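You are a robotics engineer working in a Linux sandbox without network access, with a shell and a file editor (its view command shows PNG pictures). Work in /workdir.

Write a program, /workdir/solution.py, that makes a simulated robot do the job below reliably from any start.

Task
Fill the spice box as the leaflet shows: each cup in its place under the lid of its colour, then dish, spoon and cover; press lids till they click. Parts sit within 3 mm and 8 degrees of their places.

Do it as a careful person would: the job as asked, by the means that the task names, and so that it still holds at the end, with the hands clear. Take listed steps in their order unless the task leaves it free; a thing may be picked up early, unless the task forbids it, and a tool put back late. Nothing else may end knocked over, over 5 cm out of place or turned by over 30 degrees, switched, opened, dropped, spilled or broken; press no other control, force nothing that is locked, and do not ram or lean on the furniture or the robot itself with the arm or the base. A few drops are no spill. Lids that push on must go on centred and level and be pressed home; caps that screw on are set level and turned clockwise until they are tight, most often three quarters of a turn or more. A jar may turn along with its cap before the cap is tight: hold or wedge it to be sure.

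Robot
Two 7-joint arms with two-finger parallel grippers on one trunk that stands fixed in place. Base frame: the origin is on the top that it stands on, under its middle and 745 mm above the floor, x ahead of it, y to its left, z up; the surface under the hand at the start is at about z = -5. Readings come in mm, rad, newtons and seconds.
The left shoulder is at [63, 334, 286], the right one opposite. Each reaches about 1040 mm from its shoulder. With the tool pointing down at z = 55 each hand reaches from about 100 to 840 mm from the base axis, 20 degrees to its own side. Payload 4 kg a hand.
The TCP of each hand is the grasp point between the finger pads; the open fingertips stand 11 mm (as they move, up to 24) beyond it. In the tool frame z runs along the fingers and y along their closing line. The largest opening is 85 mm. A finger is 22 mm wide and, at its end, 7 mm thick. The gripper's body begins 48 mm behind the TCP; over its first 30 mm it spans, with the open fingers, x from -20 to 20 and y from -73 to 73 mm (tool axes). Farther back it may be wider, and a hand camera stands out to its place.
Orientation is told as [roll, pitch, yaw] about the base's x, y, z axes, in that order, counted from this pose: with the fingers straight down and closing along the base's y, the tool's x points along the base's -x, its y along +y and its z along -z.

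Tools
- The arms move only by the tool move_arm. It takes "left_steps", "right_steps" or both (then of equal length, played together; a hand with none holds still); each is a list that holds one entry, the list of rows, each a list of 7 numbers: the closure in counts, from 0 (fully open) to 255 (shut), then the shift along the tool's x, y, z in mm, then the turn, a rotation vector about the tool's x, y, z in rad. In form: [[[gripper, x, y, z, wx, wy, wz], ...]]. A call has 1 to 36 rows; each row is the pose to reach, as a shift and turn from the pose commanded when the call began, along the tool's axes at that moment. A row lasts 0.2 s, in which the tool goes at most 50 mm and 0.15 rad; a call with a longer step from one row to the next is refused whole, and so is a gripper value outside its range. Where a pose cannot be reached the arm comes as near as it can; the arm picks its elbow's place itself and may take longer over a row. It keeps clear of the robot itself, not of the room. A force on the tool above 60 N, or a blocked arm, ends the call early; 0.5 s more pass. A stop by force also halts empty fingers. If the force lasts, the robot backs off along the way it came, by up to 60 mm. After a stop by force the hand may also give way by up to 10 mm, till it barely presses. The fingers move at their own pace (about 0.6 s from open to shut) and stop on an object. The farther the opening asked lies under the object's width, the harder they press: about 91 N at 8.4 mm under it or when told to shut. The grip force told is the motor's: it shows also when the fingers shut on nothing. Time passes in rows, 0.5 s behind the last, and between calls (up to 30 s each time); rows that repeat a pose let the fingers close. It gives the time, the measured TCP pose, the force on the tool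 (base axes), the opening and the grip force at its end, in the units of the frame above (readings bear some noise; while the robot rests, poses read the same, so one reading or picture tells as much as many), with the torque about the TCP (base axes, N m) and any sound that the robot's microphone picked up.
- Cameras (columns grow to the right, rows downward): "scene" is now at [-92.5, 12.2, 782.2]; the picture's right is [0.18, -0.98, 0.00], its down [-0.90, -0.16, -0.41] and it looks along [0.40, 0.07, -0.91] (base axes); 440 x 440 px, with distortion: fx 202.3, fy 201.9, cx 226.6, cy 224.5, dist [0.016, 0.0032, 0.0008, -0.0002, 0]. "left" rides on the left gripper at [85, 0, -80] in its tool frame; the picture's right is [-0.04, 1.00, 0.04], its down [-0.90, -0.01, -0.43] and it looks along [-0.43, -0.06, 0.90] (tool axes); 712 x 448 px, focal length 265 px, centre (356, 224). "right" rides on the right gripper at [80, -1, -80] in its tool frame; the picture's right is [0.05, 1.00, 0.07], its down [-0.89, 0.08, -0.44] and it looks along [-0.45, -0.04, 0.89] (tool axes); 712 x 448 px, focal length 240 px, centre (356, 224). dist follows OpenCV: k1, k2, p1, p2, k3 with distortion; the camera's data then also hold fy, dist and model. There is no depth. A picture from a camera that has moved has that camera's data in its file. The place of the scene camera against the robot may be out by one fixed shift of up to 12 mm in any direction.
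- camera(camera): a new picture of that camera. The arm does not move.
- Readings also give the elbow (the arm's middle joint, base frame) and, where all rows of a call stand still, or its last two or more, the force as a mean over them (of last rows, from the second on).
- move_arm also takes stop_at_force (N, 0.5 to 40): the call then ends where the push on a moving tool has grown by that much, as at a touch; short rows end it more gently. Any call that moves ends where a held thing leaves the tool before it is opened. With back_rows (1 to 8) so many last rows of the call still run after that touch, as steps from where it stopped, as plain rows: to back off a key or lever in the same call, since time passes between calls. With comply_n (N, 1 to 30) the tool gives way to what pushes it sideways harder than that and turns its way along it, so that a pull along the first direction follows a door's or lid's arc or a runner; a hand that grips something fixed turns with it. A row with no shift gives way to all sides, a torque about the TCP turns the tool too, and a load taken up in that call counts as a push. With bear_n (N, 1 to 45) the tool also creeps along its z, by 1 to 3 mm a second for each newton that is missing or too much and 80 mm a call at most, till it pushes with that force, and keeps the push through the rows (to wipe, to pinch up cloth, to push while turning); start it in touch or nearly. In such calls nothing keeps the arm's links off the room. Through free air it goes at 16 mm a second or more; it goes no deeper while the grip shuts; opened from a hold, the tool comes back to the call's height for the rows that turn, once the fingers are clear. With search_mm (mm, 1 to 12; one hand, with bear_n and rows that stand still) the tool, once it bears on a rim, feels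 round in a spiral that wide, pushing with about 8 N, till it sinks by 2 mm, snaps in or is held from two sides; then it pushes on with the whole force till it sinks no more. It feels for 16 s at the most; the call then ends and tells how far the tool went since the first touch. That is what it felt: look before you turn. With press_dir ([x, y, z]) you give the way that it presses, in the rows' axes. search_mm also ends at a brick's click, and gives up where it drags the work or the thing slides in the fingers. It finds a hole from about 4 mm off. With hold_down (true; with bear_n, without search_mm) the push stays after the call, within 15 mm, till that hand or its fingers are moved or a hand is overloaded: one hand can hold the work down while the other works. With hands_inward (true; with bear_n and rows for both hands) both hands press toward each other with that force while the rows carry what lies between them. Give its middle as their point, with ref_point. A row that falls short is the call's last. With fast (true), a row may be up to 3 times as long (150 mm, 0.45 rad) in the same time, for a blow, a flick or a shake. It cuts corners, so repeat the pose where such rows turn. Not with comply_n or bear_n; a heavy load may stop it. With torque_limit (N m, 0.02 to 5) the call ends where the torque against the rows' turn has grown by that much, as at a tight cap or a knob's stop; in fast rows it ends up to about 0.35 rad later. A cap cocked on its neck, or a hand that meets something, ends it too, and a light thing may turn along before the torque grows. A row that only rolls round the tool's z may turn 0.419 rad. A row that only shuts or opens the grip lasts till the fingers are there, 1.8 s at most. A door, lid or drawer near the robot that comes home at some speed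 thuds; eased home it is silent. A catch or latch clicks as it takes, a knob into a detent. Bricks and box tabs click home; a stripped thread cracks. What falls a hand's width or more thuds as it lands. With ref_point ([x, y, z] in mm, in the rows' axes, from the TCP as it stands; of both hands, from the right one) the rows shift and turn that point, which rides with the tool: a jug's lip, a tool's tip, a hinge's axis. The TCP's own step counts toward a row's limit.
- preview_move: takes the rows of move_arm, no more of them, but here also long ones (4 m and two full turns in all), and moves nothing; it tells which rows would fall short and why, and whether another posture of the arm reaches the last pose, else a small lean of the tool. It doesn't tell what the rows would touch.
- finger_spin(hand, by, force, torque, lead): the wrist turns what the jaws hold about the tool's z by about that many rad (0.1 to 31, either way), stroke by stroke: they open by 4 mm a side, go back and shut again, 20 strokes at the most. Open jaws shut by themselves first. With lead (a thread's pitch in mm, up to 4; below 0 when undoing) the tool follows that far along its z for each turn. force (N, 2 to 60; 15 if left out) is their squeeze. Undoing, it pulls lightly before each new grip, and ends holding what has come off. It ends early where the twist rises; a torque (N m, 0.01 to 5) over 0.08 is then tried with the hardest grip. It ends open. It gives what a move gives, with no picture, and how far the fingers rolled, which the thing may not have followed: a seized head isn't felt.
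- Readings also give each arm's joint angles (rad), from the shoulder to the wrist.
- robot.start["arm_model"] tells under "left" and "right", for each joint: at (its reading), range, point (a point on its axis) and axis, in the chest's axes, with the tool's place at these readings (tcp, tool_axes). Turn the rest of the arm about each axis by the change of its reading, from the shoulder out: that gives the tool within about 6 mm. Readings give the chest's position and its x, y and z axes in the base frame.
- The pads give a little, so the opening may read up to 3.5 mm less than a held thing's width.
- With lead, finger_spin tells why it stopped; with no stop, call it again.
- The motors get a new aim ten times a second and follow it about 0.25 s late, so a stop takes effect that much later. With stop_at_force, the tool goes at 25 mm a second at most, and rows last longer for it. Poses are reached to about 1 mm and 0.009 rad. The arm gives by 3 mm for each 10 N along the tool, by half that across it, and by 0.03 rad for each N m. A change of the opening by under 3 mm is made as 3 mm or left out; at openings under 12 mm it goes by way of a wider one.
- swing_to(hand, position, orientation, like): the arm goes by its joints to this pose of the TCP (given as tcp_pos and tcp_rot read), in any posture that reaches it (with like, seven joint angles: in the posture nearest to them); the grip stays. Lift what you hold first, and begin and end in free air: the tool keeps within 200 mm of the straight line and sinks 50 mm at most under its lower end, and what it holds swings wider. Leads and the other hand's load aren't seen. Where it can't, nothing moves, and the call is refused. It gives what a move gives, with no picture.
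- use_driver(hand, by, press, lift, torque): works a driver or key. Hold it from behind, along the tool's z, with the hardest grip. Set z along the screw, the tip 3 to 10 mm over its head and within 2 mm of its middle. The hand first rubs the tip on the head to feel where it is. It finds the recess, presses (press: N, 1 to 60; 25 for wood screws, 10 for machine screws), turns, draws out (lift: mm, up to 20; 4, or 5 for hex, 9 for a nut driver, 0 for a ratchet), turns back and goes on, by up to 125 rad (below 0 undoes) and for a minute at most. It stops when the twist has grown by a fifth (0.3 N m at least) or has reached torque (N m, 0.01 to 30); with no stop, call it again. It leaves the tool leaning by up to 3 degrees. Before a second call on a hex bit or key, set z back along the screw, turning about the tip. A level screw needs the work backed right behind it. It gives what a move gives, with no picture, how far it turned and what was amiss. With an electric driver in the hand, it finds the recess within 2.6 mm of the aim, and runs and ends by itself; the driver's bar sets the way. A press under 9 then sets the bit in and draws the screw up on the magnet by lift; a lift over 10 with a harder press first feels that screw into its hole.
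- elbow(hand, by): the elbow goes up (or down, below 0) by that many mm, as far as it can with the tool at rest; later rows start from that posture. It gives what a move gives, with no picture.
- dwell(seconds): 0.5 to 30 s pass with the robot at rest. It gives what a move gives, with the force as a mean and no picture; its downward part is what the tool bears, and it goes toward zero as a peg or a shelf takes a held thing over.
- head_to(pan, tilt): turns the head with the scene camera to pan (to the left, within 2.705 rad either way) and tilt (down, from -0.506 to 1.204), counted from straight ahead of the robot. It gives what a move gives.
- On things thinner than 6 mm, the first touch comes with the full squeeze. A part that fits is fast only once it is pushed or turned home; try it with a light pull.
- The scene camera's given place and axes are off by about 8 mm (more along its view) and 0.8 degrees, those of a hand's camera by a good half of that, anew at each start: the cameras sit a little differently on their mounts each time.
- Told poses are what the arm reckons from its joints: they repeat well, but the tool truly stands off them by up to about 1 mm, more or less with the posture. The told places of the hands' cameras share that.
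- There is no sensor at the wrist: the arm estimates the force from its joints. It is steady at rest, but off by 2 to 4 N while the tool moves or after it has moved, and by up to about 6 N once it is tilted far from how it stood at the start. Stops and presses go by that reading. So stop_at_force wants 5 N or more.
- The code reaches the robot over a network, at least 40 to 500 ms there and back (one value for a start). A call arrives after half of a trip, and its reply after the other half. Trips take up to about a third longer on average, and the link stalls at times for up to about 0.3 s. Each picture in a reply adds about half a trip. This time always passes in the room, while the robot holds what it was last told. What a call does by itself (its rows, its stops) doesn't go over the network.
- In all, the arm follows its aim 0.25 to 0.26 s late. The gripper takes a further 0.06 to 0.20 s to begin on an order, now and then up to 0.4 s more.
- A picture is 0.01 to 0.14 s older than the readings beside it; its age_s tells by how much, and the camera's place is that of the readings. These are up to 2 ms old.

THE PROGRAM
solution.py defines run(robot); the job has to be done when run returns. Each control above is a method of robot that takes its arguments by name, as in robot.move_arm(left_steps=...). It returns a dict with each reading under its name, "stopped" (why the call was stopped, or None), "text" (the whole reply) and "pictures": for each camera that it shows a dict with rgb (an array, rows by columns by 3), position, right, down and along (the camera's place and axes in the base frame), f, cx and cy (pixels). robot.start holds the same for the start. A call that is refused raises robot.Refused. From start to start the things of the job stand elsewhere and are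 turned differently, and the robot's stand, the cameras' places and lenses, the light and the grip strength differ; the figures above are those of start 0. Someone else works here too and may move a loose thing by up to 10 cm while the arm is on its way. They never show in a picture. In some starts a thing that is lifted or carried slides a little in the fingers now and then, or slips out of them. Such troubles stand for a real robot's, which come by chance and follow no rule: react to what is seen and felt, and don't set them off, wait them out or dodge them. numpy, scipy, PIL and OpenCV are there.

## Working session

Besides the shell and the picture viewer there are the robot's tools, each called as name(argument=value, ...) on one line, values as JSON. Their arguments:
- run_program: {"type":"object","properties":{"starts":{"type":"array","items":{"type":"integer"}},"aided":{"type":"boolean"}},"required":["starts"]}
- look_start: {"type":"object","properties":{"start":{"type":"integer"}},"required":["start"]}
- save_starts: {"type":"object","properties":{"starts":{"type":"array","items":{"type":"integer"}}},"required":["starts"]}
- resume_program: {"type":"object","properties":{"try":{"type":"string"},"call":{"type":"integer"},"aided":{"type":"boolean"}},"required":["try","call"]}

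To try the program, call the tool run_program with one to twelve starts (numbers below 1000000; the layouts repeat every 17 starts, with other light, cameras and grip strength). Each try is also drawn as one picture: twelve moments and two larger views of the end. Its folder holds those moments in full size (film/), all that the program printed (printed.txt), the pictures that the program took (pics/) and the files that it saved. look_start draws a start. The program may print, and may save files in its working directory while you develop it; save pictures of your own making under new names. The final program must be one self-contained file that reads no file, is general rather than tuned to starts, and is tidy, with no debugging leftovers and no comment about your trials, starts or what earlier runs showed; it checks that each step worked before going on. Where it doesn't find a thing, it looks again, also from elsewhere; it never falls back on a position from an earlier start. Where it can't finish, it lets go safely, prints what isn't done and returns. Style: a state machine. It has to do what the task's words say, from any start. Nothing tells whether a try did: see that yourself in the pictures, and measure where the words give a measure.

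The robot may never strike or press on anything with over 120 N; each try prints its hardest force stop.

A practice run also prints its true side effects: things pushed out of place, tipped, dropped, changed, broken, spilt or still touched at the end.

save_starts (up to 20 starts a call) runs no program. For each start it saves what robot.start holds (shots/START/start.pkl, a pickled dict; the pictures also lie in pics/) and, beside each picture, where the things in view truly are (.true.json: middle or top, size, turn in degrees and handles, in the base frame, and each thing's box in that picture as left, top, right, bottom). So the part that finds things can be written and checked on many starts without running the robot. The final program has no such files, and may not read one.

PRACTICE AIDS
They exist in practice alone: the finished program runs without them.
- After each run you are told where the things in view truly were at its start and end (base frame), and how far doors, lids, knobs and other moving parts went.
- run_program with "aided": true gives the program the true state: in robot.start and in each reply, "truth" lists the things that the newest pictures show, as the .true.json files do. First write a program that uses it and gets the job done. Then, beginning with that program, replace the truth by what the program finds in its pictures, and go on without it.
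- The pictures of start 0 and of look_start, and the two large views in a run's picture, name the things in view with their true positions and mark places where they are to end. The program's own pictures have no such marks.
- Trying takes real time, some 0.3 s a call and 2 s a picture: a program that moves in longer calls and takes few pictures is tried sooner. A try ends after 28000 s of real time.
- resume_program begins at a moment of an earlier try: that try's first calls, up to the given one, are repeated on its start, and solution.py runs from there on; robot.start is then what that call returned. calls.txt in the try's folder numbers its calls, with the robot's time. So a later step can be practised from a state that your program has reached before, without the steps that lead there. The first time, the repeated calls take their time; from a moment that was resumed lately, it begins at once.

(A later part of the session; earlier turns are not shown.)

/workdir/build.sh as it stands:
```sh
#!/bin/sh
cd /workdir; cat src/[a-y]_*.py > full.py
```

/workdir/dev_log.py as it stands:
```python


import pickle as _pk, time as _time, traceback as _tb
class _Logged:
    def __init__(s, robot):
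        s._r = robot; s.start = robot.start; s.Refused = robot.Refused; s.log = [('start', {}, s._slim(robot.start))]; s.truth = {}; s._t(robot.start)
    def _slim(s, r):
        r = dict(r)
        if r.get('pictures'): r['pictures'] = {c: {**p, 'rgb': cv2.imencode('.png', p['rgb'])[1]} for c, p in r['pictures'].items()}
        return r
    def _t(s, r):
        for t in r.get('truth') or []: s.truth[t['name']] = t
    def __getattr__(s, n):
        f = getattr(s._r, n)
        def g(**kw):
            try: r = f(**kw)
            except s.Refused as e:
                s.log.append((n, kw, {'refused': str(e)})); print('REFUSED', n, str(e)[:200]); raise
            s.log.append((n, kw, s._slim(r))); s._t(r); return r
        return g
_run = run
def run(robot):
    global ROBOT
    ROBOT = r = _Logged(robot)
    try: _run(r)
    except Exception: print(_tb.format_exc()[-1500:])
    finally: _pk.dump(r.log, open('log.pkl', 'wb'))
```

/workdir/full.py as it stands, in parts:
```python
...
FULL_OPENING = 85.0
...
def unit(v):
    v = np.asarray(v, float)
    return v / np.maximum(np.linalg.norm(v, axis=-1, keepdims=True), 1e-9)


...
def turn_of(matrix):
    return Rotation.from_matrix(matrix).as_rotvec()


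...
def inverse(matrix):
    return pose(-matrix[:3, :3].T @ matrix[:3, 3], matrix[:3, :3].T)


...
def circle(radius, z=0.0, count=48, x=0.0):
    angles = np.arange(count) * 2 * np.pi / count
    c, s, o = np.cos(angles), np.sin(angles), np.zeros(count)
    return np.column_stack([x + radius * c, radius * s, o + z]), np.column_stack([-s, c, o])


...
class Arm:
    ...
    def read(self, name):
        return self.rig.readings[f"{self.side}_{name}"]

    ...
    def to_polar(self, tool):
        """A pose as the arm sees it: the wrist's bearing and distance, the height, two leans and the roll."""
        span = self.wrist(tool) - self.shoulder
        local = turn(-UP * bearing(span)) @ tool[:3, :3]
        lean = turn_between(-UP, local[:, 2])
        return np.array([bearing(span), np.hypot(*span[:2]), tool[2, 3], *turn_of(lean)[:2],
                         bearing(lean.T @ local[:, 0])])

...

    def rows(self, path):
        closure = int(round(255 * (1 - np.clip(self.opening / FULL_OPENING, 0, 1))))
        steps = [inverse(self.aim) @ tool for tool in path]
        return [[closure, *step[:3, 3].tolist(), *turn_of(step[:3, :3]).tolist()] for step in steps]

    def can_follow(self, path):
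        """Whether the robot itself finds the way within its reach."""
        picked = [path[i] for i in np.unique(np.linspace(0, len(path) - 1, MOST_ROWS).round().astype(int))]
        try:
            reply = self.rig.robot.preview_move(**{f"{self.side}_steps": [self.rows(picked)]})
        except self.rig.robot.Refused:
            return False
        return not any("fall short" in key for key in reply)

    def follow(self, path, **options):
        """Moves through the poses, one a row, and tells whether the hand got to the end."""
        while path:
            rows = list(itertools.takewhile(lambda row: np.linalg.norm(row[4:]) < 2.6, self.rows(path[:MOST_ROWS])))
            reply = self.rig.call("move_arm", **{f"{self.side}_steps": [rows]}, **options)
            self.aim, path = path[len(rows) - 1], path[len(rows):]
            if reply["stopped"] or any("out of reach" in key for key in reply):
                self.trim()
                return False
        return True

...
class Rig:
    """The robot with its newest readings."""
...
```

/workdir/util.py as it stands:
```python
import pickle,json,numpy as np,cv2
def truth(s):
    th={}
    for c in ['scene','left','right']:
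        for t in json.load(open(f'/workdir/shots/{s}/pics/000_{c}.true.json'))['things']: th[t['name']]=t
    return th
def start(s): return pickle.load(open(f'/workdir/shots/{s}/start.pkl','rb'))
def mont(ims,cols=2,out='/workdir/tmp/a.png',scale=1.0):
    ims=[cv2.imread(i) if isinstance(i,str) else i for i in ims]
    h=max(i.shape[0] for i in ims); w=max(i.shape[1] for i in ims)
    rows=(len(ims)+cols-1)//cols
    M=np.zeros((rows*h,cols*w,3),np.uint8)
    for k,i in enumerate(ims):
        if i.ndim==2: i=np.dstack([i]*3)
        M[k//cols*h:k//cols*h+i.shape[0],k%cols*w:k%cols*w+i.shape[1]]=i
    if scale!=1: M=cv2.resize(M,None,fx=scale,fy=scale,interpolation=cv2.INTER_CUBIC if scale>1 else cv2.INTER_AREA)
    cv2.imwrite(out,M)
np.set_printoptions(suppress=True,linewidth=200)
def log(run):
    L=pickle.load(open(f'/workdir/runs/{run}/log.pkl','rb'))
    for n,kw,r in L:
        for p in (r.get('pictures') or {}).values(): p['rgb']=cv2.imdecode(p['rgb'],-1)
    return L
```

run_program(starts=[0,1,2,4,5,6,7,8,9,13,14,20], aided=true)

```text
start 0: the program ran to its end; ended at 7 s after 5 calls; force stops 0; side effects: none; picture: runs/013_start0/film.png
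truly, at the start (base frame, mm): spice tin middle [398.0, 21.0, 35.0], turned -91.0 degrees; yellow turmeric cup middle [165.0, 290.0, 11.0], turned -86.0 degrees; red chilli cup middle [426.0, 461.0, 17.0], turned 118.0 degrees; green coriander cup middle [117.0, 193.0, 11.0], turned -115.0 degrees; white ginger cup middle [498.0, 371.0, 18.0], turned -107.0 degrees; blue mustard cup middle [255.0, 152.0, 18.0], turned -2.0 degrees; orange cumin cup middle [368.0, 372.0, 18.0], turned -27.0 degrees; black pepper cup middle [253.0, 405.0, 18.0], turned 49.0 degrees; inner dish middle [423.0, 242.0, 11.0], turned -28.0 degrees; brass spice spoon middle [266.0, 64.0, 8.0], turned -93.0 degrees; yellow cup lid middle [311.0, -324.0, 12.0], turned 177.0 degrees; red cup lid middle [554.0, -286.0, 4.0], turned 50.0 degrees; green cup lid middle [175.0, -98.0, 9.0], turned 85.0 degrees; white cup lid middle [100.0, -203.0, 4.0], turned 148.0 degrees; blue cup lid middle [199.0, -292.0, 12.0], turned -107.0 degrees; orange cup lid middle [379.0, -283.0, 12.0], turned -77.0 degrees
truly, at the end (base frame, mm): spice tin middle [398.0, 21.0, 35.0], turned -91.0 degrees; yellow turmeric cup middle [165.0, 290.0, 11.0], turned -86.0 degrees; red chilli cup middle [426.0, 461.0, 17.0], turned 118.0 degrees; green coriander cup middle [117.0, 193.0, 11.0], turned -115.0 degrees; white ginger cup middle [498.0, 371.0, 18.0], turned -107.0 degrees; blue mustard cup middle [255.0, 152.0, 18.0], turned -2.0 degrees; orange cumin cup middle [368.0, 372.0, 18.0], turned -27.0 degrees; black pepper cup middle [253.0, 405.0, 18.0], turned 49.0 degrees; inner dish middle [423.0, 242.0, 11.0], turned -28.0 degrees; brass spice spoon middle [266.0, 64.0, 8.0], turned -93.0 degrees;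 yellow cup lid middle [311.0, -324.0, 12.0], turned 177.0 degrees; red cup lid middle [554.0, -286.0, 4.0], turned 50.0 degrees; green cup lid middle [175.0, -98.0, 9.0], turned 85.0 degrees; white cup lid middle [100.0, -203.0, 4.0], turned 148.0 degrees; blue cup lid middle [199.0, -292.0, 12.0], turned -107.0 degrees; orange cup lid middle [379.0, -283.0, 12.0], turned -77.0 degrees
no park
Traceback (most recent call last):
  File "solution.py", line 793, in run
    try: _run(r)
         ~~~~^^^
  File "solution.py", line 763, in run
    note(pilot.look_at(spot, 330, arms=[arm]))
         ~~~~~~~~~~~~~^^^^^^^^^^^^^^^^^^^^^^^
  File "solution.py", line 729, in look_at
    if self.travel(arm, tool):
       ~~~~~~~~~~~^^^^^^^^^^^
  File "solution.py", line 686, in travel
    raise Setback(f"the {other.side} arm finds no way home")
<run_path>.Setback: the right arm finds no way home

start 1: the program ran to its end; ended at 2 s after 4 calls; force stops 0; side effects: none; picture: runs/013_start1/film.png
truly, at the start (base frame, mm): spice tin middle [367.0, 121.0, 45.0], turned 98.0 degrees; yellow turmeric cup middle [264.0, 229.0, 26.0], turned 17.0 degrees; red chilli cup middle [436.0, 537.0, 23.0], turned 80.0 degrees; green coriander cup middle [170.0, 340.0, 18.0], turned -148.0 degrees; white ginger cup middle [240.0, 292.0, 26.0], turned 173.0 degrees; blue mustard cup middle [343.0, 462.0, 26.0], turned 60.0 degrees; orange cumin cup middle [123.0, 443.0, 18.0], turned -56.0 degrees; black pepper cup middle [525.0, 493.0, 24.0], turned -54.0 degrees; inner dish middle [398.0, 327.0, 16.0], turned 101.0 degrees; brass spice spoon middle [227.0, 131.0, 13.0], turned -96.0 degrees; yellow cup lid middle [236.0, -28.0, 18.0], turned 14.0 degrees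; red cup lid middle [503.0, -234.0, 17.0], turned -124.0 degrees; green cup lid middle [401.0, -231.0, 18.0], turned -114.0 degrees; white cup lid middle [203.0, -194.0, 18.0], turned -175.0 degrees; blue cup lid middle [319.0, -283.0, 15.0], turned 82.0 degrees; orange cup lid middle [143.0, -3.0, 11.0], turned -54.0 degrees
truly, at the end (base frame, mm): spice tin middle [367.0, 121.0, 45.0], turned 98.0 degrees; yellow turmeric cup middle [264.0, 229.0, 26.0], turned 17.0 degrees; red chilli cup middle [436.0, 537.0, 23.0], turned 80.0 degrees; green coriander cup middle [170.0, 340.0, 18.0], turned -148.0 degrees; white ginger cup middle [240.0, 292.0, 26.0], turned 173.0 degrees; blue mustard cup middle [343.0, 462.0, 26.0], turned 60.0 degrees; orange cumin cup middle [123.0, 443.0, 18.0], turned -56.0 degrees; black pepper cup middle [525.0, 493.0, 24.0], turned -54.0 degrees; inner dish middle [398.0, 327.0, 16.0], turned 101.0 degrees; brass spice spoon middle [227.0, 131.0, 13.0], turned -96.0 degrees; yellow cup lid middle [236.0, -28.0, 18.0], turned 14.0 degrees; red cup lid middle [503.0, -234.0, 17.0], turned -124.0 degrees; green cup lid middle [401.0, -231.0, 18.0], turned -114.0 degrees; white cup lid middle [203.0, -194.0, 18.0], turned -175.0 degrees; blue cup lid middle [319.0, -283.0, 15.0], turned 82.0 degrees; orange cup lid middle [143.0, -3.0, 11.0], turned -54.0 degrees
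no park
no park
Traceback (most recent call last):
  File "solution.py", line 793, in run
    try: _run(r)
         ~~~~^^^
  File "solution.py", line 763, in run
    note(pilot.look_at(spot, 330, arms=[arm]))
         ~~~~~~~~~~~~~^^^^^^^^^^^^^^^^^^^^^^^
  File "solution.py", line 729, in look_at
    if self.travel(arm, tool):
       ~~~~~~~~~~~^^^^^^^^^^^
  File "solution.py", line 686, in travel
    raise Setback(f"the {other.side} arm finds no way home")
<run_path>.Setback: the right arm finds no way home

start 2: the program ran to its end; ended at 3 s after 4 calls; force stops 0; side effects: none; picture: runs/013_start2/film.png
truly, at the start (base frame, mm): spice tin middle [351.0, -11.0, 37.0], turned -89.0 degrees; yellow turmeric cup middle [11.0, 182.0, 11.0], turned -143.0 degrees; red chilli cup middle [351.0, 394.0, 19.0], turned -18.0 degrees; green coriander cup middle [254.0, 256.0, 19.0], turned -119.0 degrees; white ginger cup middle [217.0, 71.0, 19.0], turned 43.0 degrees; blue mustard cup middle [305.0, 316.0, 19.0], turned -179.0 degrees; orange cumin cup middle [475.0, 337.0, 19.0], turned 13.0 degrees; black pepper cup middle [255.0, 137.0, 19.0], turned -144.0 degrees; inner dish middle [394.0, 172.0, 11.0], turned 79.0 degrees; brass spice spoon middle [221.0, -4.0, 7.0], turned 80.0 degrees; yellow cup lid middle [200.0, -247.0, 12.0], turned -177.0 degrees; red cup lid middle [553.0, -325.0, 4.0], turned -138.0 degrees; green cup lid middle [224.0, -370.0, 12.0], turned 86.0 degrees; white cup lid middle [333.0, -354.0, 12.0], turned 128.0 degrees; blue cup lid middle [242.0, -103.0, 12.0], turned 42.0 degrees; orange cup lid middle [114.0, -139.0, 4.0], turned 152.0 degrees
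truly, at the end (base frame, mm): spice tin middle [351.0, -11.0, 37.0], turned -89.0 degrees; yellow turmeric cup middle [11.0, 182.0, 11.0], turned -143.0 degrees; red chilli cup middle [351.0, 394.0, 19.0], turned -18.0 degrees; green coriander cup middle [254.0, 256.0, 19.0], turned -119.0 degrees; white ginger cup middle [217.0, 71.0, 19.0], turned 43.0 degrees; blue mustard cup middle [305.0, 316.0, 19.0], turned -179.0 degrees; orange cumin cup middle [475.0, 337.0, 19.0], turned 13.0 degrees; black pepper cup middle [255.0, 137.0, 19.0], turned -144.0 degrees; inner dish middle [394.0, 172.0, 11.0], turned 79.0 degrees; brass spice spoon middle [221.0, -4.0, 7.0], turned 80.0 degrees; yellow cup lid middle [200.0, -247.0, 12.0], turned -177.0 degrees; red cup lid middle [553.0, -325.0, 4.0], turned -138.0 degrees; green cup lid middle [224.0, -370.0, 12.0], turned 86.0 degrees; white cup lid middle [333.0, -354.0, 12.0], turned 128.0 degrees; blue cup lid middle [242.0, -103.0, 12.0], turned 42.0 degrees; orange cup lid middle [114.0, -139.0, 4.0], turned 152.0 degrees
no park
no park
Traceback (most recent call last):
  File "solution.py", line 793, in run
    try: _run(r)
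         ~~~~^^^
  File "solution.py", line 763, in run
    note(pilot.look_at(spot, 330, arms=[arm]))
         ~~~~~~~~~~~~~^^^^^^^^^^^^^^^^^^^^^^^
  File "solution.py", line 729, in look_at
    if self.travel(arm, tool):
       ~~~~~~~~~~~^^^^^^^^^^^
  File "solution.py", line 686, in travel
    raise Setback(f"the {other.side} arm finds no way home")
<run_path>.Setback: the right arm finds no way home

start 4: the program ran to its end; ended at 86 s after 60 calls; force stops 0; side effects: none; picture: runs/013_start4/film.png
truly, at the start (base frame, mm): spice tin middle [370.0, -83.0, 31.0], turned -86.0 degrees; yellow turmeric cup middle [132.0, 107.0, 6.0], turned 123.0 degrees; red chilli cup middle [365.0, 334.0, 11.0], turned -106.0 degrees; green coriander cup middle [230.0, 182.0, 14.0], turned -67.0 degrees; white ginger cup middle [274.0, 328.0, 11.0], turned -164.0 degrees; blue mustard cup middle [133.0, -251.0, 6.0], turned 170.0 degrees; orange cumin cup middle [141.0, 189.0, 9.0], turned -77.0 degrees; black pepper cup middle [449.0, 333.0, 12.0], turned -44.0 degrees; inner dish middle [363.0, 87.0, 6.0], turned 50.0 degrees; brass spice spoon middle [238.0, -63.0, 3.0], turned -62.0 degrees; yellow cup lid middle [328.0, -504.0, 4.0], turned -172.0 degrees; red cup lid middle [500.0, -515.0, 0.0], turned 163.0 degrees; green cup lid middle [242.0, -168.0, 7.0], turned -160.0 degrees; white cup lid middle [235.0, -265.0, 7.0], turned 56.0 degrees; blue cup lid middle [217.0, -465.0, 7.0], turned 80.0 degrees; orange cup lid middle [381.0, -401.0, 7.0], turned 81.0 degrees
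truly, at the end (base frame, mm): spice tin middle [370.0, -83.0, 31.0], turned -86.0 degrees; red chilli cup middle [365.0, 334.0, 11.0], turned -106.0 degrees; green coriander cup middle [230.0, 182.0, 14.0], turned -67.0 degrees; white ginger cup middle [274.0, 328.0, 11.0], turned -164.0 degrees; blue mustard cup middle [133.0, -251.0, 6.0], turned 170.0 degrees; orange cumin cup middle [141.0, 189.0, 9.0], turned -77.0 degrees; black pepper cup middle [449.0, 333.0, 12.0], turned -44.0 degrees; inner dish middle [363.0, 87.0, 6.0], turned 50.0 degrees; brass spice spoon middle [238.0, -63.0, 3.0], turned -62.0 degrees; yellow cup lid middle [328.0, -504.0, 4.0], turned -172.0 degrees; red cup lid middle [500.0, -515.0, 0.0], turned 163.0 degrees; green cup lid middle [242.0, -168.0, 7.0], turned -160.0 degrees; white cup lid middle [235.0, -265.0, 7.0], turned 56.0 degrees; blue cup lid middle [217.0, -465.0, 7.0], turned 80.0 degrees; orange cup lid middle [381.0, -401.0, 7.0], turned 81.0 degrees; black cup lid middle [238.0, -374.0, 7.0], turned -134.0 degrees
no park
['l', 'l', 'l', 'l', 'l', 'r', 'r', 'r', 'r', 'r', 'r'] 80.8

start 5: the program ran to its end; ended at 3 s after 4 calls; force stops 0; side effects: none; picture: runs/013_start5/film.png
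truly, at the start (base frame, mm): spice tin middle [389.0, -46.0, 38.0], turned -90.0 degrees; yellow turmeric cup middle [404.0, 285.0, 18.0], turned -70.0 degrees; red chilli cup middle [198.0, 324.0, 18.0], turned -159.0 degrees; green coriander cup middle [130.0, 34.0, 11.0], turned -2.0 degrees; white ginger cup middle [388.0, 364.0, 18.0], turned 69.0 degrees; blue mustard cup middle [267.0, 336.0, 18.0], turned 33.0 degrees; orange cumin cup middle [117.0, 209.0, 11.0], turned -78.0 degrees; black pepper cup middle [262.0, -80.0, 18.0], turned 75.0 degrees; inner dish middle [354.0, 143.0, 9.0], turned -42.0 degrees; brass spice spoon middle [125.0, -223.0, -2.0], turned -18.0 degrees; yellow cup lid middle [361.0, -424.0, 11.0], turned 128.0 degrees; red cup lid middle [653.0, -437.0, 3.0], turned 144.0 degrees; green cup lid middle [259.0, -149.0, 11.0], turned 104.0 degrees; white cup lid middle [183.0, -398.0, 3.0], turned 120.0 degrees; blue cup lid middle [267.0, -241.0, 11.0], turned -130.0 degrees; orange cup lid middle [450.0, -404.0, 11.0], turned -153.0 degrees
truly, at the end (base frame, mm): spice tin middle [389.0, -46.0, 38.0], turned -90.0 degrees; yellow turmeric cup middle [404.0, 285.0, 18.0], turned -70.0 degrees; red chilli cup middle [198.0, 324.0, 18.0], turned -159.0 degrees; green coriander cup middle [130.0, 34.0, 11.0], turned -2.0 degrees; white ginger cup middle [388.0, 364.0, 18.0], turned 69.0 degrees; blue mustard cup middle [267.0, 336.0, 18.0], turned 33.0 degrees; orange cumin cup middle [117.0, 209.0, 11.0], turned -78.0 degrees; black pepper cup middle [262.0, -80.0, 18.0], turned 75.0 degrees; inner dish middle [354.0, 143.0, 9.0], turned -42.0 degrees; brass spice spoon middle [125.0, -223.0, -2.0], turned -18.0 degrees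; yellow cup lid middle [361.0, -424.0, 11.0], turned 128.0 degrees; red cup lid middle [653.0, -437.0, 3.0], turned 144.0 degrees; green cup lid middle [259.0, -149.0, 11.0], turned 104.0 degrees; white cup lid middle [183.0, -398.0, 3.0], turned 120.0 degrees; blue cup lid middle [267.0, -241.0, 11.0], turned -130.0 degrees; orange cup lid middle [450.0, -404.0, 11.0], turned -153.0 degrees
no park
no park
Traceback (most recent call last):
  File "solution.py", line 793, in run
    try: _run(r)
         ~~~~^^^
  File "solution.py", line 763, in run
    note(pilot.look_at(spot, 330, arms=[arm]))
         ~~~~~~~~~~~~~^^^^^^^^^^^^^^^^^^^^^^^
  File "solution.py", line 729, in look_at
    if self.travel(arm, tool):
       ~~~~~~~~~~~^^^^^^^^^^^
  File "solution.py", line 686, in travel
    raise Setback(f"the {other.side} arm finds no way home")
<run_path>.Setback: the right arm finds no way home

start 6: the program ran to its end; ended at 61 s after 44 calls; force stops 0; side effects: none; picture: runs/013_start6/film.png
truly, at the start (base frame, mm): spice tin middle [366.0, -162.0, 38.0], turned -89.0 degrees; yellow turmeric cup middle [247.0, -35.0, 21.0], turned -106.0 degrees; red chilli cup middle [409.0, 259.0, 21.0], turned -8.0 degrees; green coriander cup middle [53.0, 127.0, 13.0], turned -176.0 degrees; white ginger cup middle [520.0, 203.0, 18.0], turned -156.0 degrees; blue mustard cup middle [241.0, 282.0, 21.0], turned -29.0 degrees; orange cumin cup middle [95.0, 39.0, 13.0], turned 95.0 degrees; black pepper cup middle [480.0, 280.0, 21.0], turned 151.0 degrees; inner dish middle [391.0, 44.0, 13.0], turned 152.0 degrees; brass spice spoon middle [242.0, -102.0, 10.0], turned 140.0 degrees; yellow cup lid middle [264.0, -480.0, 14.0],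 turned 34.0 degrees; red cup lid middle [420.0, -572.0, 12.0], turned -20.0 degrees; green cup lid middle [105.0, -235.0, 7.0], turned 20.0 degrees; blue cup lid middle [236.0, -191.0, 14.0], turned 179.0 degrees; orange cup lid middle [337.0, -534.0, 14.0], turned 170.0 degrees; black cup lid middle [182.0, -457.0, 14.0], turned 105.0 degrees
truly, at the end (base frame, mm): spice tin middle [366.0, -162.0, 38.0], turned -89.0 degrees; yellow turmeric cup middle [247.0, -35.0, 21.0], turned -106.0 degrees; red chilli cup middle [409.0, 259.0, 21.0], turned -8.0 degrees; green coriander cup middle [53.0, 127.0, 13.0], turned -176.0 degrees; white ginger cup middle [520.0, 203.0, 18.0], turned -156.0 degrees; blue mustard cup middle [241.0, 282.0, 21.0], turned -29.0 degrees; black pepper cup middle [480.0, 280.0, 21.0], turned 151.0 degrees; inner dish middle [391.0, 44.0, 13.0], turned 152.0 degrees; brass spice spoon middle [242.0, -102.0, 10.0], turned 140.0 degrees; yellow cup lid middle [264.0, -480.0, 14.0], turned 34.0 degrees; red cup lid middle [420.0, -572.0, 12.0], turned -20.0 degrees; green cup lid middle [105.0, -235.0, 7.0], turned 20.0 degrees; white cup lid middle [107.0, -420.0, 7.0], turned 92.0 degrees; blue cup lid middle [236.0, -191.0, 14.0], turned 179.0 degrees; orange cup lid middle [337.0, -534.0, 14.0], turned 170.0 degrees; spice tin cover middle [343.0, -344.0, 19.0], turned -86.0 degrees
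no park
['l', 'l', 'l', 'l', 'r', 'r', 'r', 'r', 'r', 'r', 'r'] 58.0

start 7: the program ran to its end; ended at 75 s after 45 calls; force stops 0; side effects: none; picture: runs/013_start7/film.png
truly, at the start (base frame, mm): spice tin middle [376.0, -73.0, 41.0], turned 80.0 degrees; yellow turmeric cup middle [356.0, 320.0, 22.0], turned -32.0 degrees; red chilli cup middle [296.0, 234.0, 22.0], turned 98.0 degrees; green coriander cup middle [145.0, 40.0, 14.0], turned -4.0 degrees; white ginger cup middle [229.0, 11.0, 22.0], turned 11.0 degrees; blue mustard cup middle [218.0, 279.0, 22.0], turned -149.0 degrees; orange cumin cup middle [137.0, 173.0, 14.0], turned -81.0 degrees; black pepper cup middle [513.0, 357.0, 14.0], turned -108.0 degrees; inner dish middle [366.0, 121.0, 12.0], turned 50.0 degrees; brass spice spoon middle [239.0, -79.0, 9.0], turned 89.0 degrees; yellow cup lid middle [339.0, -498.0, 12.0], turned -104.0 degrees; red cup lid middle [566.0, -388.0, 7.0], turned 118.0 degrees; green cup lid middle [229.0, -421.0, 14.0], turned -28.0 degrees; white cup lid middle [236.0, -223.0, 14.0], turned -81.0 degrees; blue cup lid middle [376.0, -436.0, 14.0], turned 108.0 degrees; orange cup lid middle [105.0, -220.0, 7.0], turned 152.0 degrees
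truly, at the end (base frame, mm): spice tin middle [376.0, -73.0, 41.0], turned 80.0 degrees; yellow turmeric cup middle [356.0, 320.0, 22.0], turned -32.0 degrees; red chilli cup middle [296.0, 234.0, 22.0], turned 98.0 degrees; green coriander cup middle [145.0, 40.0, 14.0], turned -4.0 degrees; white ginger cup middle [229.0, 11.0, 22.0], turned 11.0 degrees; blue mustard cup middle [218.0, 279.0, 22.0], turned -149.0 degrees; orange cumin cup middle [137.0, 173.0, 14.0], turned -81.0 degrees; black pepper cup middle [513.0, 357.0, 14.0], turned -108.0 degrees; inner dish middle [366.0, 121.0, 12.0], turned 50.0 degrees; brass spice spoon middle [239.0, -79.0, 9.0], turned 89.0 degrees; red cup lid middle [566.0, -388.0, 7.0], turned 118.0 degrees; green cup lid middle [229.0, -421.0, 14.0], turned -28.0 degrees; white cup lid middle [236.0, -223.0, 14.0], turned -81.0 degrees; orange cup lid middle [105.0, -220.0, 7.0], turned 152.0 degrees; black cup lid middle [185.0, -334.0, 12.0], turned -120.0 degrees; spice tin cover middle [368.0, -276.0, 19.0], turned 40.0 degrees
no park
['l', 'l', 'l', 'l', 'l', 'r', 'r', 'r', 'r', 'r', 'r'] 71.6

start 8: the program ran to its end; ended at 3 s after 4 calls; force stops 0; side effects: none; picture: runs/013_start8/film.png
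truly, at the start (base frame, mm): spice tin middle [411.0, 93.0, 38.0], turned -96.0 degrees; yellow turmeric cup middle [188.0, 340.0, 20.0], turned -17.0 degrees; red chilli cup middle [464.0, 533.0, 16.0], turned -31.0 degrees; green coriander cup middle [135.0, 200.0, 12.0], turned 160.0 degrees; white ginger cup middle [227.0, 160.0, 20.0], turned -102.0 degrees; blue mustard cup middle [339.0, 420.0, 20.0], turned -82.0 degrees; orange cumin cup middle [232.0, 441.0, 20.0], turned -171.0 degrees; black pepper cup middle [546.0, 433.0, 12.0], turned -143.0 degrees; inner dish middle [382.0, 299.0, 11.0], turned -89.0 degrees; brass spice spoon middle [255.0, 55.0, 8.0], turned 32.0 degrees; yellow cup lid middle [274.0, -56.0, 13.0], turned -125.0 degrees; red cup lid middle [555.0, -225.0, 10.0], turned -173.0 degrees; green cup lid middle [356.0, -255.0, 13.0], turned -29.0 degrees; white cup lid middle [184.0, -137.0, 5.0], turned -127.0 degrees; blue cup lid middle [445.0, -303.0, 13.0], turned 170.0 degrees; orange cup lid middle [169.0, -40.0, 5.0], turned 59.0 degrees
truly, at the end (base frame, mm): spice tin middle [411.0, 93.0, 38.0], turned -96.0 degrees; yellow turmeric cup middle [188.0, 340.0, 20.0], turned -17.0 degrees; red chilli cup middle [464.0, 533.0, 16.0], turned -31.0 degrees; green coriander cup middle [135.0, 200.0, 12.0], turned 160.0 degrees; white ginger cup middle [227.0, 160.0, 20.0], turned -102.0 degrees; blue mustard cup middle [339.0, 420.0, 20.0], turned -82.0 degrees; orange cumin cup middle [232.0, 441.0, 20.0], turned -171.0 degrees; black pepper cup middle [546.0, 433.0, 12.0], turned -143.0 degrees; inner dish middle [382.0, 299.0, 11.0], turned -89.0 degrees; brass spice spoon middle [255.0, 55.0, 8.0], turned 32.0 degrees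; yellow cup lid middle [274.0, -56.0, 13.0], turned -125.0 degrees; red cup lid middle [555.0, -225.0, 10.0], turned -173.0 degrees; green cup lid middle [356.0, -255.0, 13.0], turned -29.0 degrees; white cup lid middle [184.0, -137.0, 5.0], turned -127.0 degrees; blue cup lid middle [445.0, -303.0, 13.0], turned 170.0 degrees; orange cup lid middle [169.0, -40.0, 5.0], turned 59.0 degrees
no park
no park
Traceback (most recent call last):
  File "solution.py", line 793, in run
    try: _run(r)
         ~~~~^^^
  File "solution.py", line 763, in run
    note(pilot.look_at(spot, 330, arms=[arm]))
         ~~~~~~~~~~~~~^^^^^^^^^^^^^^^^^^^^^^^
  File "solution.py", line 729, in look_at
    if self.travel(arm, tool):
       ~~~~~~~~~~~^^^^^^^^^^^
  File "solution.py", line 686, in travel
    raise Setback(f"the {other.side} arm finds no way home")
<run_path>.Setback: the right arm finds no way home

start 9: the program ran to its end; ended at 2 s after 4 calls; force stops 0; side effects: none; picture: runs/013_start9/film.png
truly, at the start (base frame, mm): spice tin middle [380.0, -48.0, 32.0], turned -107.0 degrees; yellow turmeric cup middle [275.0, 264.0, 15.0], turned -166.0 degrees; red chilli cup middle [484.0, 367.0, 12.0], turned -35.0 degrees; green coriander cup middle [190.0, 230.0, 12.0], turned 6.0 degrees; white ginger cup middle [368.0, 385.0, 11.0], turned -31.0 degrees; blue mustard cup middle [280.0, 342.0, 15.0], turned -125.0 degrees; orange cumin cup middle [378.0, 286.0, 15.0], turned 40.0 degrees; black pepper cup middle [243.0, 63.0, 15.0], turned -19.0 degrees; inner dish middle [406.0, 152.0, 7.0], turned -171.0 degrees; brass spice spoon middle [238.0, 6.0, 4.0], turned 159.0 degrees; yellow cup lid middle [269.0, -468.0, 1.0], turned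 108.0 degrees; red cup lid middle [229.0, -104.0, 8.0], turned -92.0 degrees; green cup lid middle [360.0, -368.0, 8.0], turned -92.0 degrees; white cup lid middle [150.0, -400.0, 8.0], turned 119.0 degrees; blue cup lid middle [421.0, -399.0, 8.0], turned 15.0 degrees; orange cup lid middle [205.0, -197.0, 8.0], turned -64.0 degrees
truly, at the end (base frame, mm): spice tin middle [380.0, -48.0, 32.0], turned -107.0 degrees; yellow turmeric cup middle [275.0, 264.0, 15.0], turned -166.0 degrees; red chilli cup middle [484.0, 367.0, 12.0], turned -35.0 degrees; green coriander cup middle [190.0, 230.0, 12.0], turned 6.0 degrees; white ginger cup middle [368.0, 385.0, 11.0], turned -31.0 degrees; blue mustard cup middle [280.0, 342.0, 15.0], turned -125.0 degrees; orange cumin cup middle [378.0, 286.0, 15.0], turned 40.0 degrees; black pepper cup middle [243.0, 63.0, 15.0], turned -19.0 degrees; inner dish middle [406.0, 152.0, 7.0], turned -171.0 degrees; brass spice spoon middle [238.0, 6.0, 4.0], turned 159.0 degrees; yellow cup lid middle [269.0, -468.0, 1.0], turned 108.0 degrees; red cup lid middle [229.0, -104.0, 8.0], turned -92.0 degrees; green cup lid middle [360.0, -368.0, 8.0], turned -92.0 degrees; white cup lid middle [150.0, -400.0, 8.0], turned 119.0 degrees; blue cup lid middle [421.0, -399.0, 8.0], turned 15.0 degrees; orange cup lid middle [205.0, -197.0, 8.0], turned -64.0 degrees
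no park
no park
Traceback (most recent call last):
  File "solution.py", line 793, in run
    try: _run(r)
         ~~~~^^^
  File "solution.py", line 763, in run
    note(pilot.look_at(spot, 330, arms=[arm]))
         ~~~~~~~~~~~~~^^^^^^^^^^^^^^^^^^^^^^^
  File "solution.py", line 729, in look_at
    if self.travel(arm, tool):
       ~~~~~~~~~~~^^^^^^^^^^^
  File "solution.py", line 686, in travel
    raise Setback(f"the {other.side} arm finds no way home")
<run_path>.Setback: the right arm finds no way home

start 13: the program ran to its end; ended at 2 s after 4 calls; force stops 0; side effects: none; picture: runs/013_start13/film.png
truly, at the start (base frame, mm): spice tin middle [392.0, -47.0, 38.0], turned -89.0 degrees; yellow turmeric cup middle [202.0, 382.0, 11.0], turned -21.0 degrees; red chilli cup middle [320.0, 378.0, 15.0], turned -124.0 degrees; green coriander cup middle [186.0, 147.0, 16.0], turned 139.0 degrees; white ginger cup middle [333.0, 307.0, 19.0], turned -76.0 degrees; blue mustard cup middle [237.0, 35.0, 19.0], turned -178.0 degrees; orange cumin cup middle [183.0, 261.0, 16.0], turned 98.0 degrees; black pepper cup middle [475.0, 373.0, 18.0], turned -85.0 degrees; inner dish middle [376.0, 152.0, 10.0], turned -145.0 degrees; brass spice spoon middle [245.0, -46.0, 7.0], turned -104.0 degrees; yellow cup lid middle [380.0, -485.0, 4.0], turned 24.0 degrees; red cup lid middle [593.0, -278.0, 4.0], turned 178.0 degrees; green cup lid middle [143.0, -173.0, 4.0], turned -17.0 degrees; white cup lid middle [226.0, -378.0, 10.0], turned 57.0 degrees; blue cup lid middle [266.0, -178.0, 12.0], turned -13.0 degrees; orange cup lid middle [343.0, -392.0, 12.0], turned 68.0 degrees
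truly, at the end (base frame, mm): spice tin middle [392.0, -47.0, 38.0], turned -89.0 degrees; yellow turmeric cup middle [202.0, 382.0, 11.0], turned -21.0 degrees; red chilli cup middle [320.0, 378.0, 15.0], turned -124.0 degrees; green coriander cup middle [186.0, 147.0, 16.0], turned 139.0 degrees; white ginger cup middle [333.0, 307.0, 19.0], turned -76.0 degrees; blue mustard cup middle [237.0, 35.0, 19.0], turned -178.0 degrees; orange cumin cup middle [183.0, 261.0, 16.0], turned 98.0 degrees; black pepper cup middle [475.0, 373.0, 18.0], turned -85.0 degrees; inner dish middle [376.0, 152.0, 10.0], turned -145.0 degrees; brass spice spoon middle [245.0, -46.0, 7.0], turned -104.0 degrees; yellow cup lid middle [380.0, -485.0, 4.0], turned 24.0 degrees; red cup lid middle [593.0, -278.0, 4.0], turned 178.0 degrees; green cup lid middle [143.0, -173.0, 4.0], turned -17.0 degrees; white cup lid middle [226.0, -378.0, 10.0], turned 57.0 degrees; blue cup lid middle [266.0, -178.0, 12.0], turned -13.0 degrees; orange cup lid middle [343.0, -392.0, 12.0], turned 68.0 degrees
no park
no park
Traceback (most recent call last):
  File "solution.py", line 793, in run
    try: _run(r)
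         ~~~~^^^
  File "solution.py", line 763, in run
    note(pilot.look_at(spot, 330, arms=[arm]))
         ~~~~~~~~~~~~~^^^^^^^^^^^^^^^^^^^^^^^
  File "solution.py", line 729, in look_at
    if self.travel(arm, tool):
       ~~~~~~~~~~~^^^^^^^^^^^
  File "solution.py", line 686, in travel
    raise Setback(f"the {other.side} arm finds no way home")
<run_path>.Setback: the right arm finds no way home

start 14: the program ran to its end; ended at 70 s after 47 calls; force stops 0; side effects: none; picture: runs/013_start14/film.png
truly, at the start (base frame, mm): spice tin middle [366.0, -289.0, 40.0], turned -91.0 degrees; yellow turmeric cup middle [88.0, -96.0, 14.0], turned -74.0 degrees; red chilli cup middle [214.0, -38.0, 21.0], turned -107.0 degrees; green coriander cup middle [135.0, 53.0, 19.0], turned -40.0 degrees; white ginger cup middle [344.0, 44.0, 21.0], turned 176.0 degrees; blue mustard cup middle [206.0, -217.0, 21.0], turned -35.0 degrees; orange cumin cup middle [278.0, 101.0, 21.0], turned -84.0 degrees; black pepper cup middle [410.0, 71.0, 21.0], turned 44.0 degrees; inner dish middle [349.0, -95.0, 12.0], turned 49.0 degrees; brass spice spoon middle [206.0, -295.0, 9.0], turned 155.0 degrees; yellow cup lid middle [441.0, -679.0, 14.0], turned 166.0 degrees; red cup lid middle [314.0, -669.0, 14.0], turned -159.0 degrees; green cup lid middle [208.0, -496.0, 14.0], turned 44.0 degrees; white cup lid middle [215.0, -369.0, 14.0], turned 82.0 degrees; blue cup lid middle [218.0, -611.0, 14.0], turned 140.0 degrees; orange cup lid middle [368.0, -701.0, 14.0], turned 138.0 degrees
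truly, at the end (base frame, mm): spice tin middle [366.0, -289.0, 40.0], turned -91.0 degrees; yellow turmeric cup middle [88.0, -96.0, 14.0], turned -74.0 degrees; red chilli cup middle [214.0, -38.0, 21.0], turned -107.0 degrees; green coriander cup middle [135.0, 53.0, 19.0], turned -40.0 degrees; white ginger cup middle [344.0, 44.0, 21.0], turned 176.0 degrees; blue mustard cup middle [206.0, -217.0, 21.0], turned -35.0 degrees; orange cumin cup middle [278.0, 101.0, 21.0], turned -84.0 degrees; black pepper cup middle [410.0, 71.0, 21.0], turned 44.0 degrees; inner dish middle [349.0, -95.0, 12.0], turned 49.0 degrees; yellow cup lid middle [441.0, -679.0, 14.0], turned 166.0 degrees; red cup lid middle [314.0, -669.0, 14.0], turned -159.0 degrees; orange cup lid middle [368.0, -701.0, 14.0], turned 138.0 degrees; spice tin cover middle [386.0, -500.0, 19.0], turned 11.0 degrees; spice box leaflet middle [582.0, -205.0, 129.0], turned -87.0 degrees; spice box board middle [320.0, -305.0, 0.0], turned -87.0 degrees
no park
['l', 'l', 'l', 'l', 'r', 'r', 'r', 'r', 'r', 'r', 'r'] 66.2

start 20: the program ran to its end; ended at 86 s after 51 calls; force stops 0; side effects: none; picture: runs/013_start20/film.png
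truly, at the start (base frame, mm): spice tin middle [406.0, -255.0, 42.0], turned -66.0 degrees; yellow turmeric cup middle [180.0, 12.0, 23.0], turned -49.0 degrees; red chilli cup middle [383.0, 145.0, 23.0], turned -144.0 degrees; green coriander cup middle [139.0, -190.0, 16.0], turned 101.0 degrees; white ginger cup middle [287.0, 29.0, 23.0], turned 37.0 degrees; blue mustard cup middle [190.0, 109.0, 23.0], turned 70.0 degrees; orange cumin cup middle [242.0, -198.0, 23.0], turned 116.0 degrees; black pepper cup middle [470.0, 77.0, 23.0], turned -69.0 degrees; inner dish middle [388.0, -60.0, 14.0], turned -48.0 degrees; brass spice spoon middle [258.0, -304.0, 10.0], turned 89.0 degrees; yellow cup lid middle [270.0, -401.0, 16.0], turned -29.0 degrees; red cup lid middle [519.0, -695.0, 15.0], turned 57.0 degrees; blue cup lid middle [382.0, -623.0, 16.0], turned 67.0 degrees; orange cup lid middle [448.0, -636.0, 16.0], turned 11.0 degrees; black cup lid middle [147.0, -665.0, 8.0], turned 5.0 degrees; spice tin cover middle [408.0, -479.0, 21.0], turned -88.0 degrees
truly, at the end (base frame, mm): spice tin middle [406.0, -255.0, 42.0], turned -66.0 degrees; yellow turmeric cup middle [180.0, 12.0, 23.0], turned -49.0 degrees; red chilli cup middle [383.0, 145.0, 23.0], turned -144.0 degrees; green coriander cup middle [139.0, -190.0, 16.0], turned 101.0 degrees; white ginger cup middle [287.0, 29.0, 23.0], turned 37.0 degrees; blue mustard cup middle [190.0, 109.0, 23.0], turned 70.0 degrees; orange cumin cup middle [242.0, -198.0, 23.0], turned 116.0 degrees; black pepper cup middle [470.0, 77.0, 23.0], turned -69.0 degrees; inner dish middle [388.0, -60.0, 14.0], turned -48.0 degrees; brass spice spoon middle [258.0, -304.0, 10.0], turned 89.0 degrees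; red cup lid middle [519.0, -695.0, 15.0], turned 57.0 degrees; green cup lid middle [177.0, -429.0, 8.0], turned 4.0 degrees; blue cup lid middle [382.0, -623.0, 16.0], turned 67.0 degrees; orange cup lid middle [448.0, -636.0, 16.0], turned 11.0 degrees; spice tin cover middle [408.0, -479.0, 21.0], turned -88.0 degrees; spice box leaflet middle [632.0, -228.0, 130.0], turned -84.0 degrees
no park
['l', 'l', 'l', 'l', 'r', 'r', 'r', 'r', 'r', 'r', 'r'] 81.4
```

```bash
cd /workdir && python - <<'E'
from util import *
from full import *
import types
for run in ('013_start1','013_start4'):
  L=log(run)
  rig=Rig(types.SimpleNamespace(start=L[0][2]))
  for a in rig.arms: print(a.senses,a.winding,a.to_polar(a.pose).round(2))
  for n,kw,r in L[1:9]:
    print(n,list(kw),len(list(kw.values())[0][0]),(r.get('refused') or r['text'])[:330 if n[0]=='p' else 10].replace('\n',' '))
E
```

```text
[-1. -1.] -2.498 [ -0.09 287.36 355.1    0.     0.    -3.05]
[1. 1.] 2.417 [  0.54 454.61 297.3    0.     0.     2.6 ]
preview_move ['left_steps'] 36 left hand would fall short: row 25, 26, 27, 28, 29, 30, 31, 32, 33, 34, 35, 36 (row 25: joint 6, 7 at its end (1 is at the shoulder); short by 5.0 mm and 2.705 rad; another posture of the arm reaches the last pose)
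preview_move ['right_steps'] 35 right hand would fall short: row 28, 29, 30, 31, 32, 33, 34, 35 (row 28: joint 6, 7 at its end (1 is at the shoulder); short by 6.0 mm and 2.321 rad; another posture of the arm reaches the last pose)
camera ['camera'] 1 taken
preview_move ['right_steps'] 35 right hand would fall short: row 28, 29, 30, 31, 32, 33, 34, 35 (row 28: joint 6, 7 at its end (1 is at the shoulder); short by 6.0 mm and 2.321 rad; another posture of the arm reaches the last pose)
[-1. -1.] -2.473 [ -0.54 454.66 309.6    0.     0.    -2.6 ]
[1. 1.] -2.618 [ -0.06 473.17 296.3    0.     0.    -3.08]
preview_move ['left_steps'] 32 left hand would fall short: row 28, 29, 30, 31, 32 (row 28: joint 6, 7 at its end (1 is at the shoulder); short by 5.0 mm and 2.077 rad; another posture of the arm reaches the last pose)
preview_move ['right_steps'] 20 every row is in reach
move_arm ['right_steps'] 21 time_s: 7.
camera ['camera'] 1 taken
preview_move ['left_steps'] 9 every row is in reach
move_arm ['left_steps'] 10 time_s: 11
camera ['camera'] 1 taken
preview_move ['left_steps'] 14 every row is in reach
```

```bash
cd /workdir && python - <<'E'
s=open('src/g_arm.py').read()
s=s.replace(s[s.index("    def rows("):s.index("    def can_follow(")],'''    def rows(self, path):
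        """The poses as rows for move_arm, with turns that run on past half a circle."""
        closure = int(round(255 * (1 - np.clip(self.opening / FULL_OPENING, 0, 1))))
        rows, last = [], np.zeros(3)
        for tool in path:
            step = inverse(self.aim) @ tool
            short = turn_of(step[:3, :3])
            last = min((short, short - 2 * np.pi * unit(short)), key=lambda rotvec: np.linalg.norm(rotvec - last))
            rows.append([closure, *step[:3, 3].tolist(), *last.tolist()])
        return rows

''')
s=s.replace("np.linalg.norm(row[4:]) < 2.6","np.linalg.norm(row[4:]) < 2.0")
open('src/g_arm.py','w').write(s)
E
sh build.sh; cat full.py exp1.py dev_log.py > solution.py; python -c "import solution"
```

```text
(no output)
```

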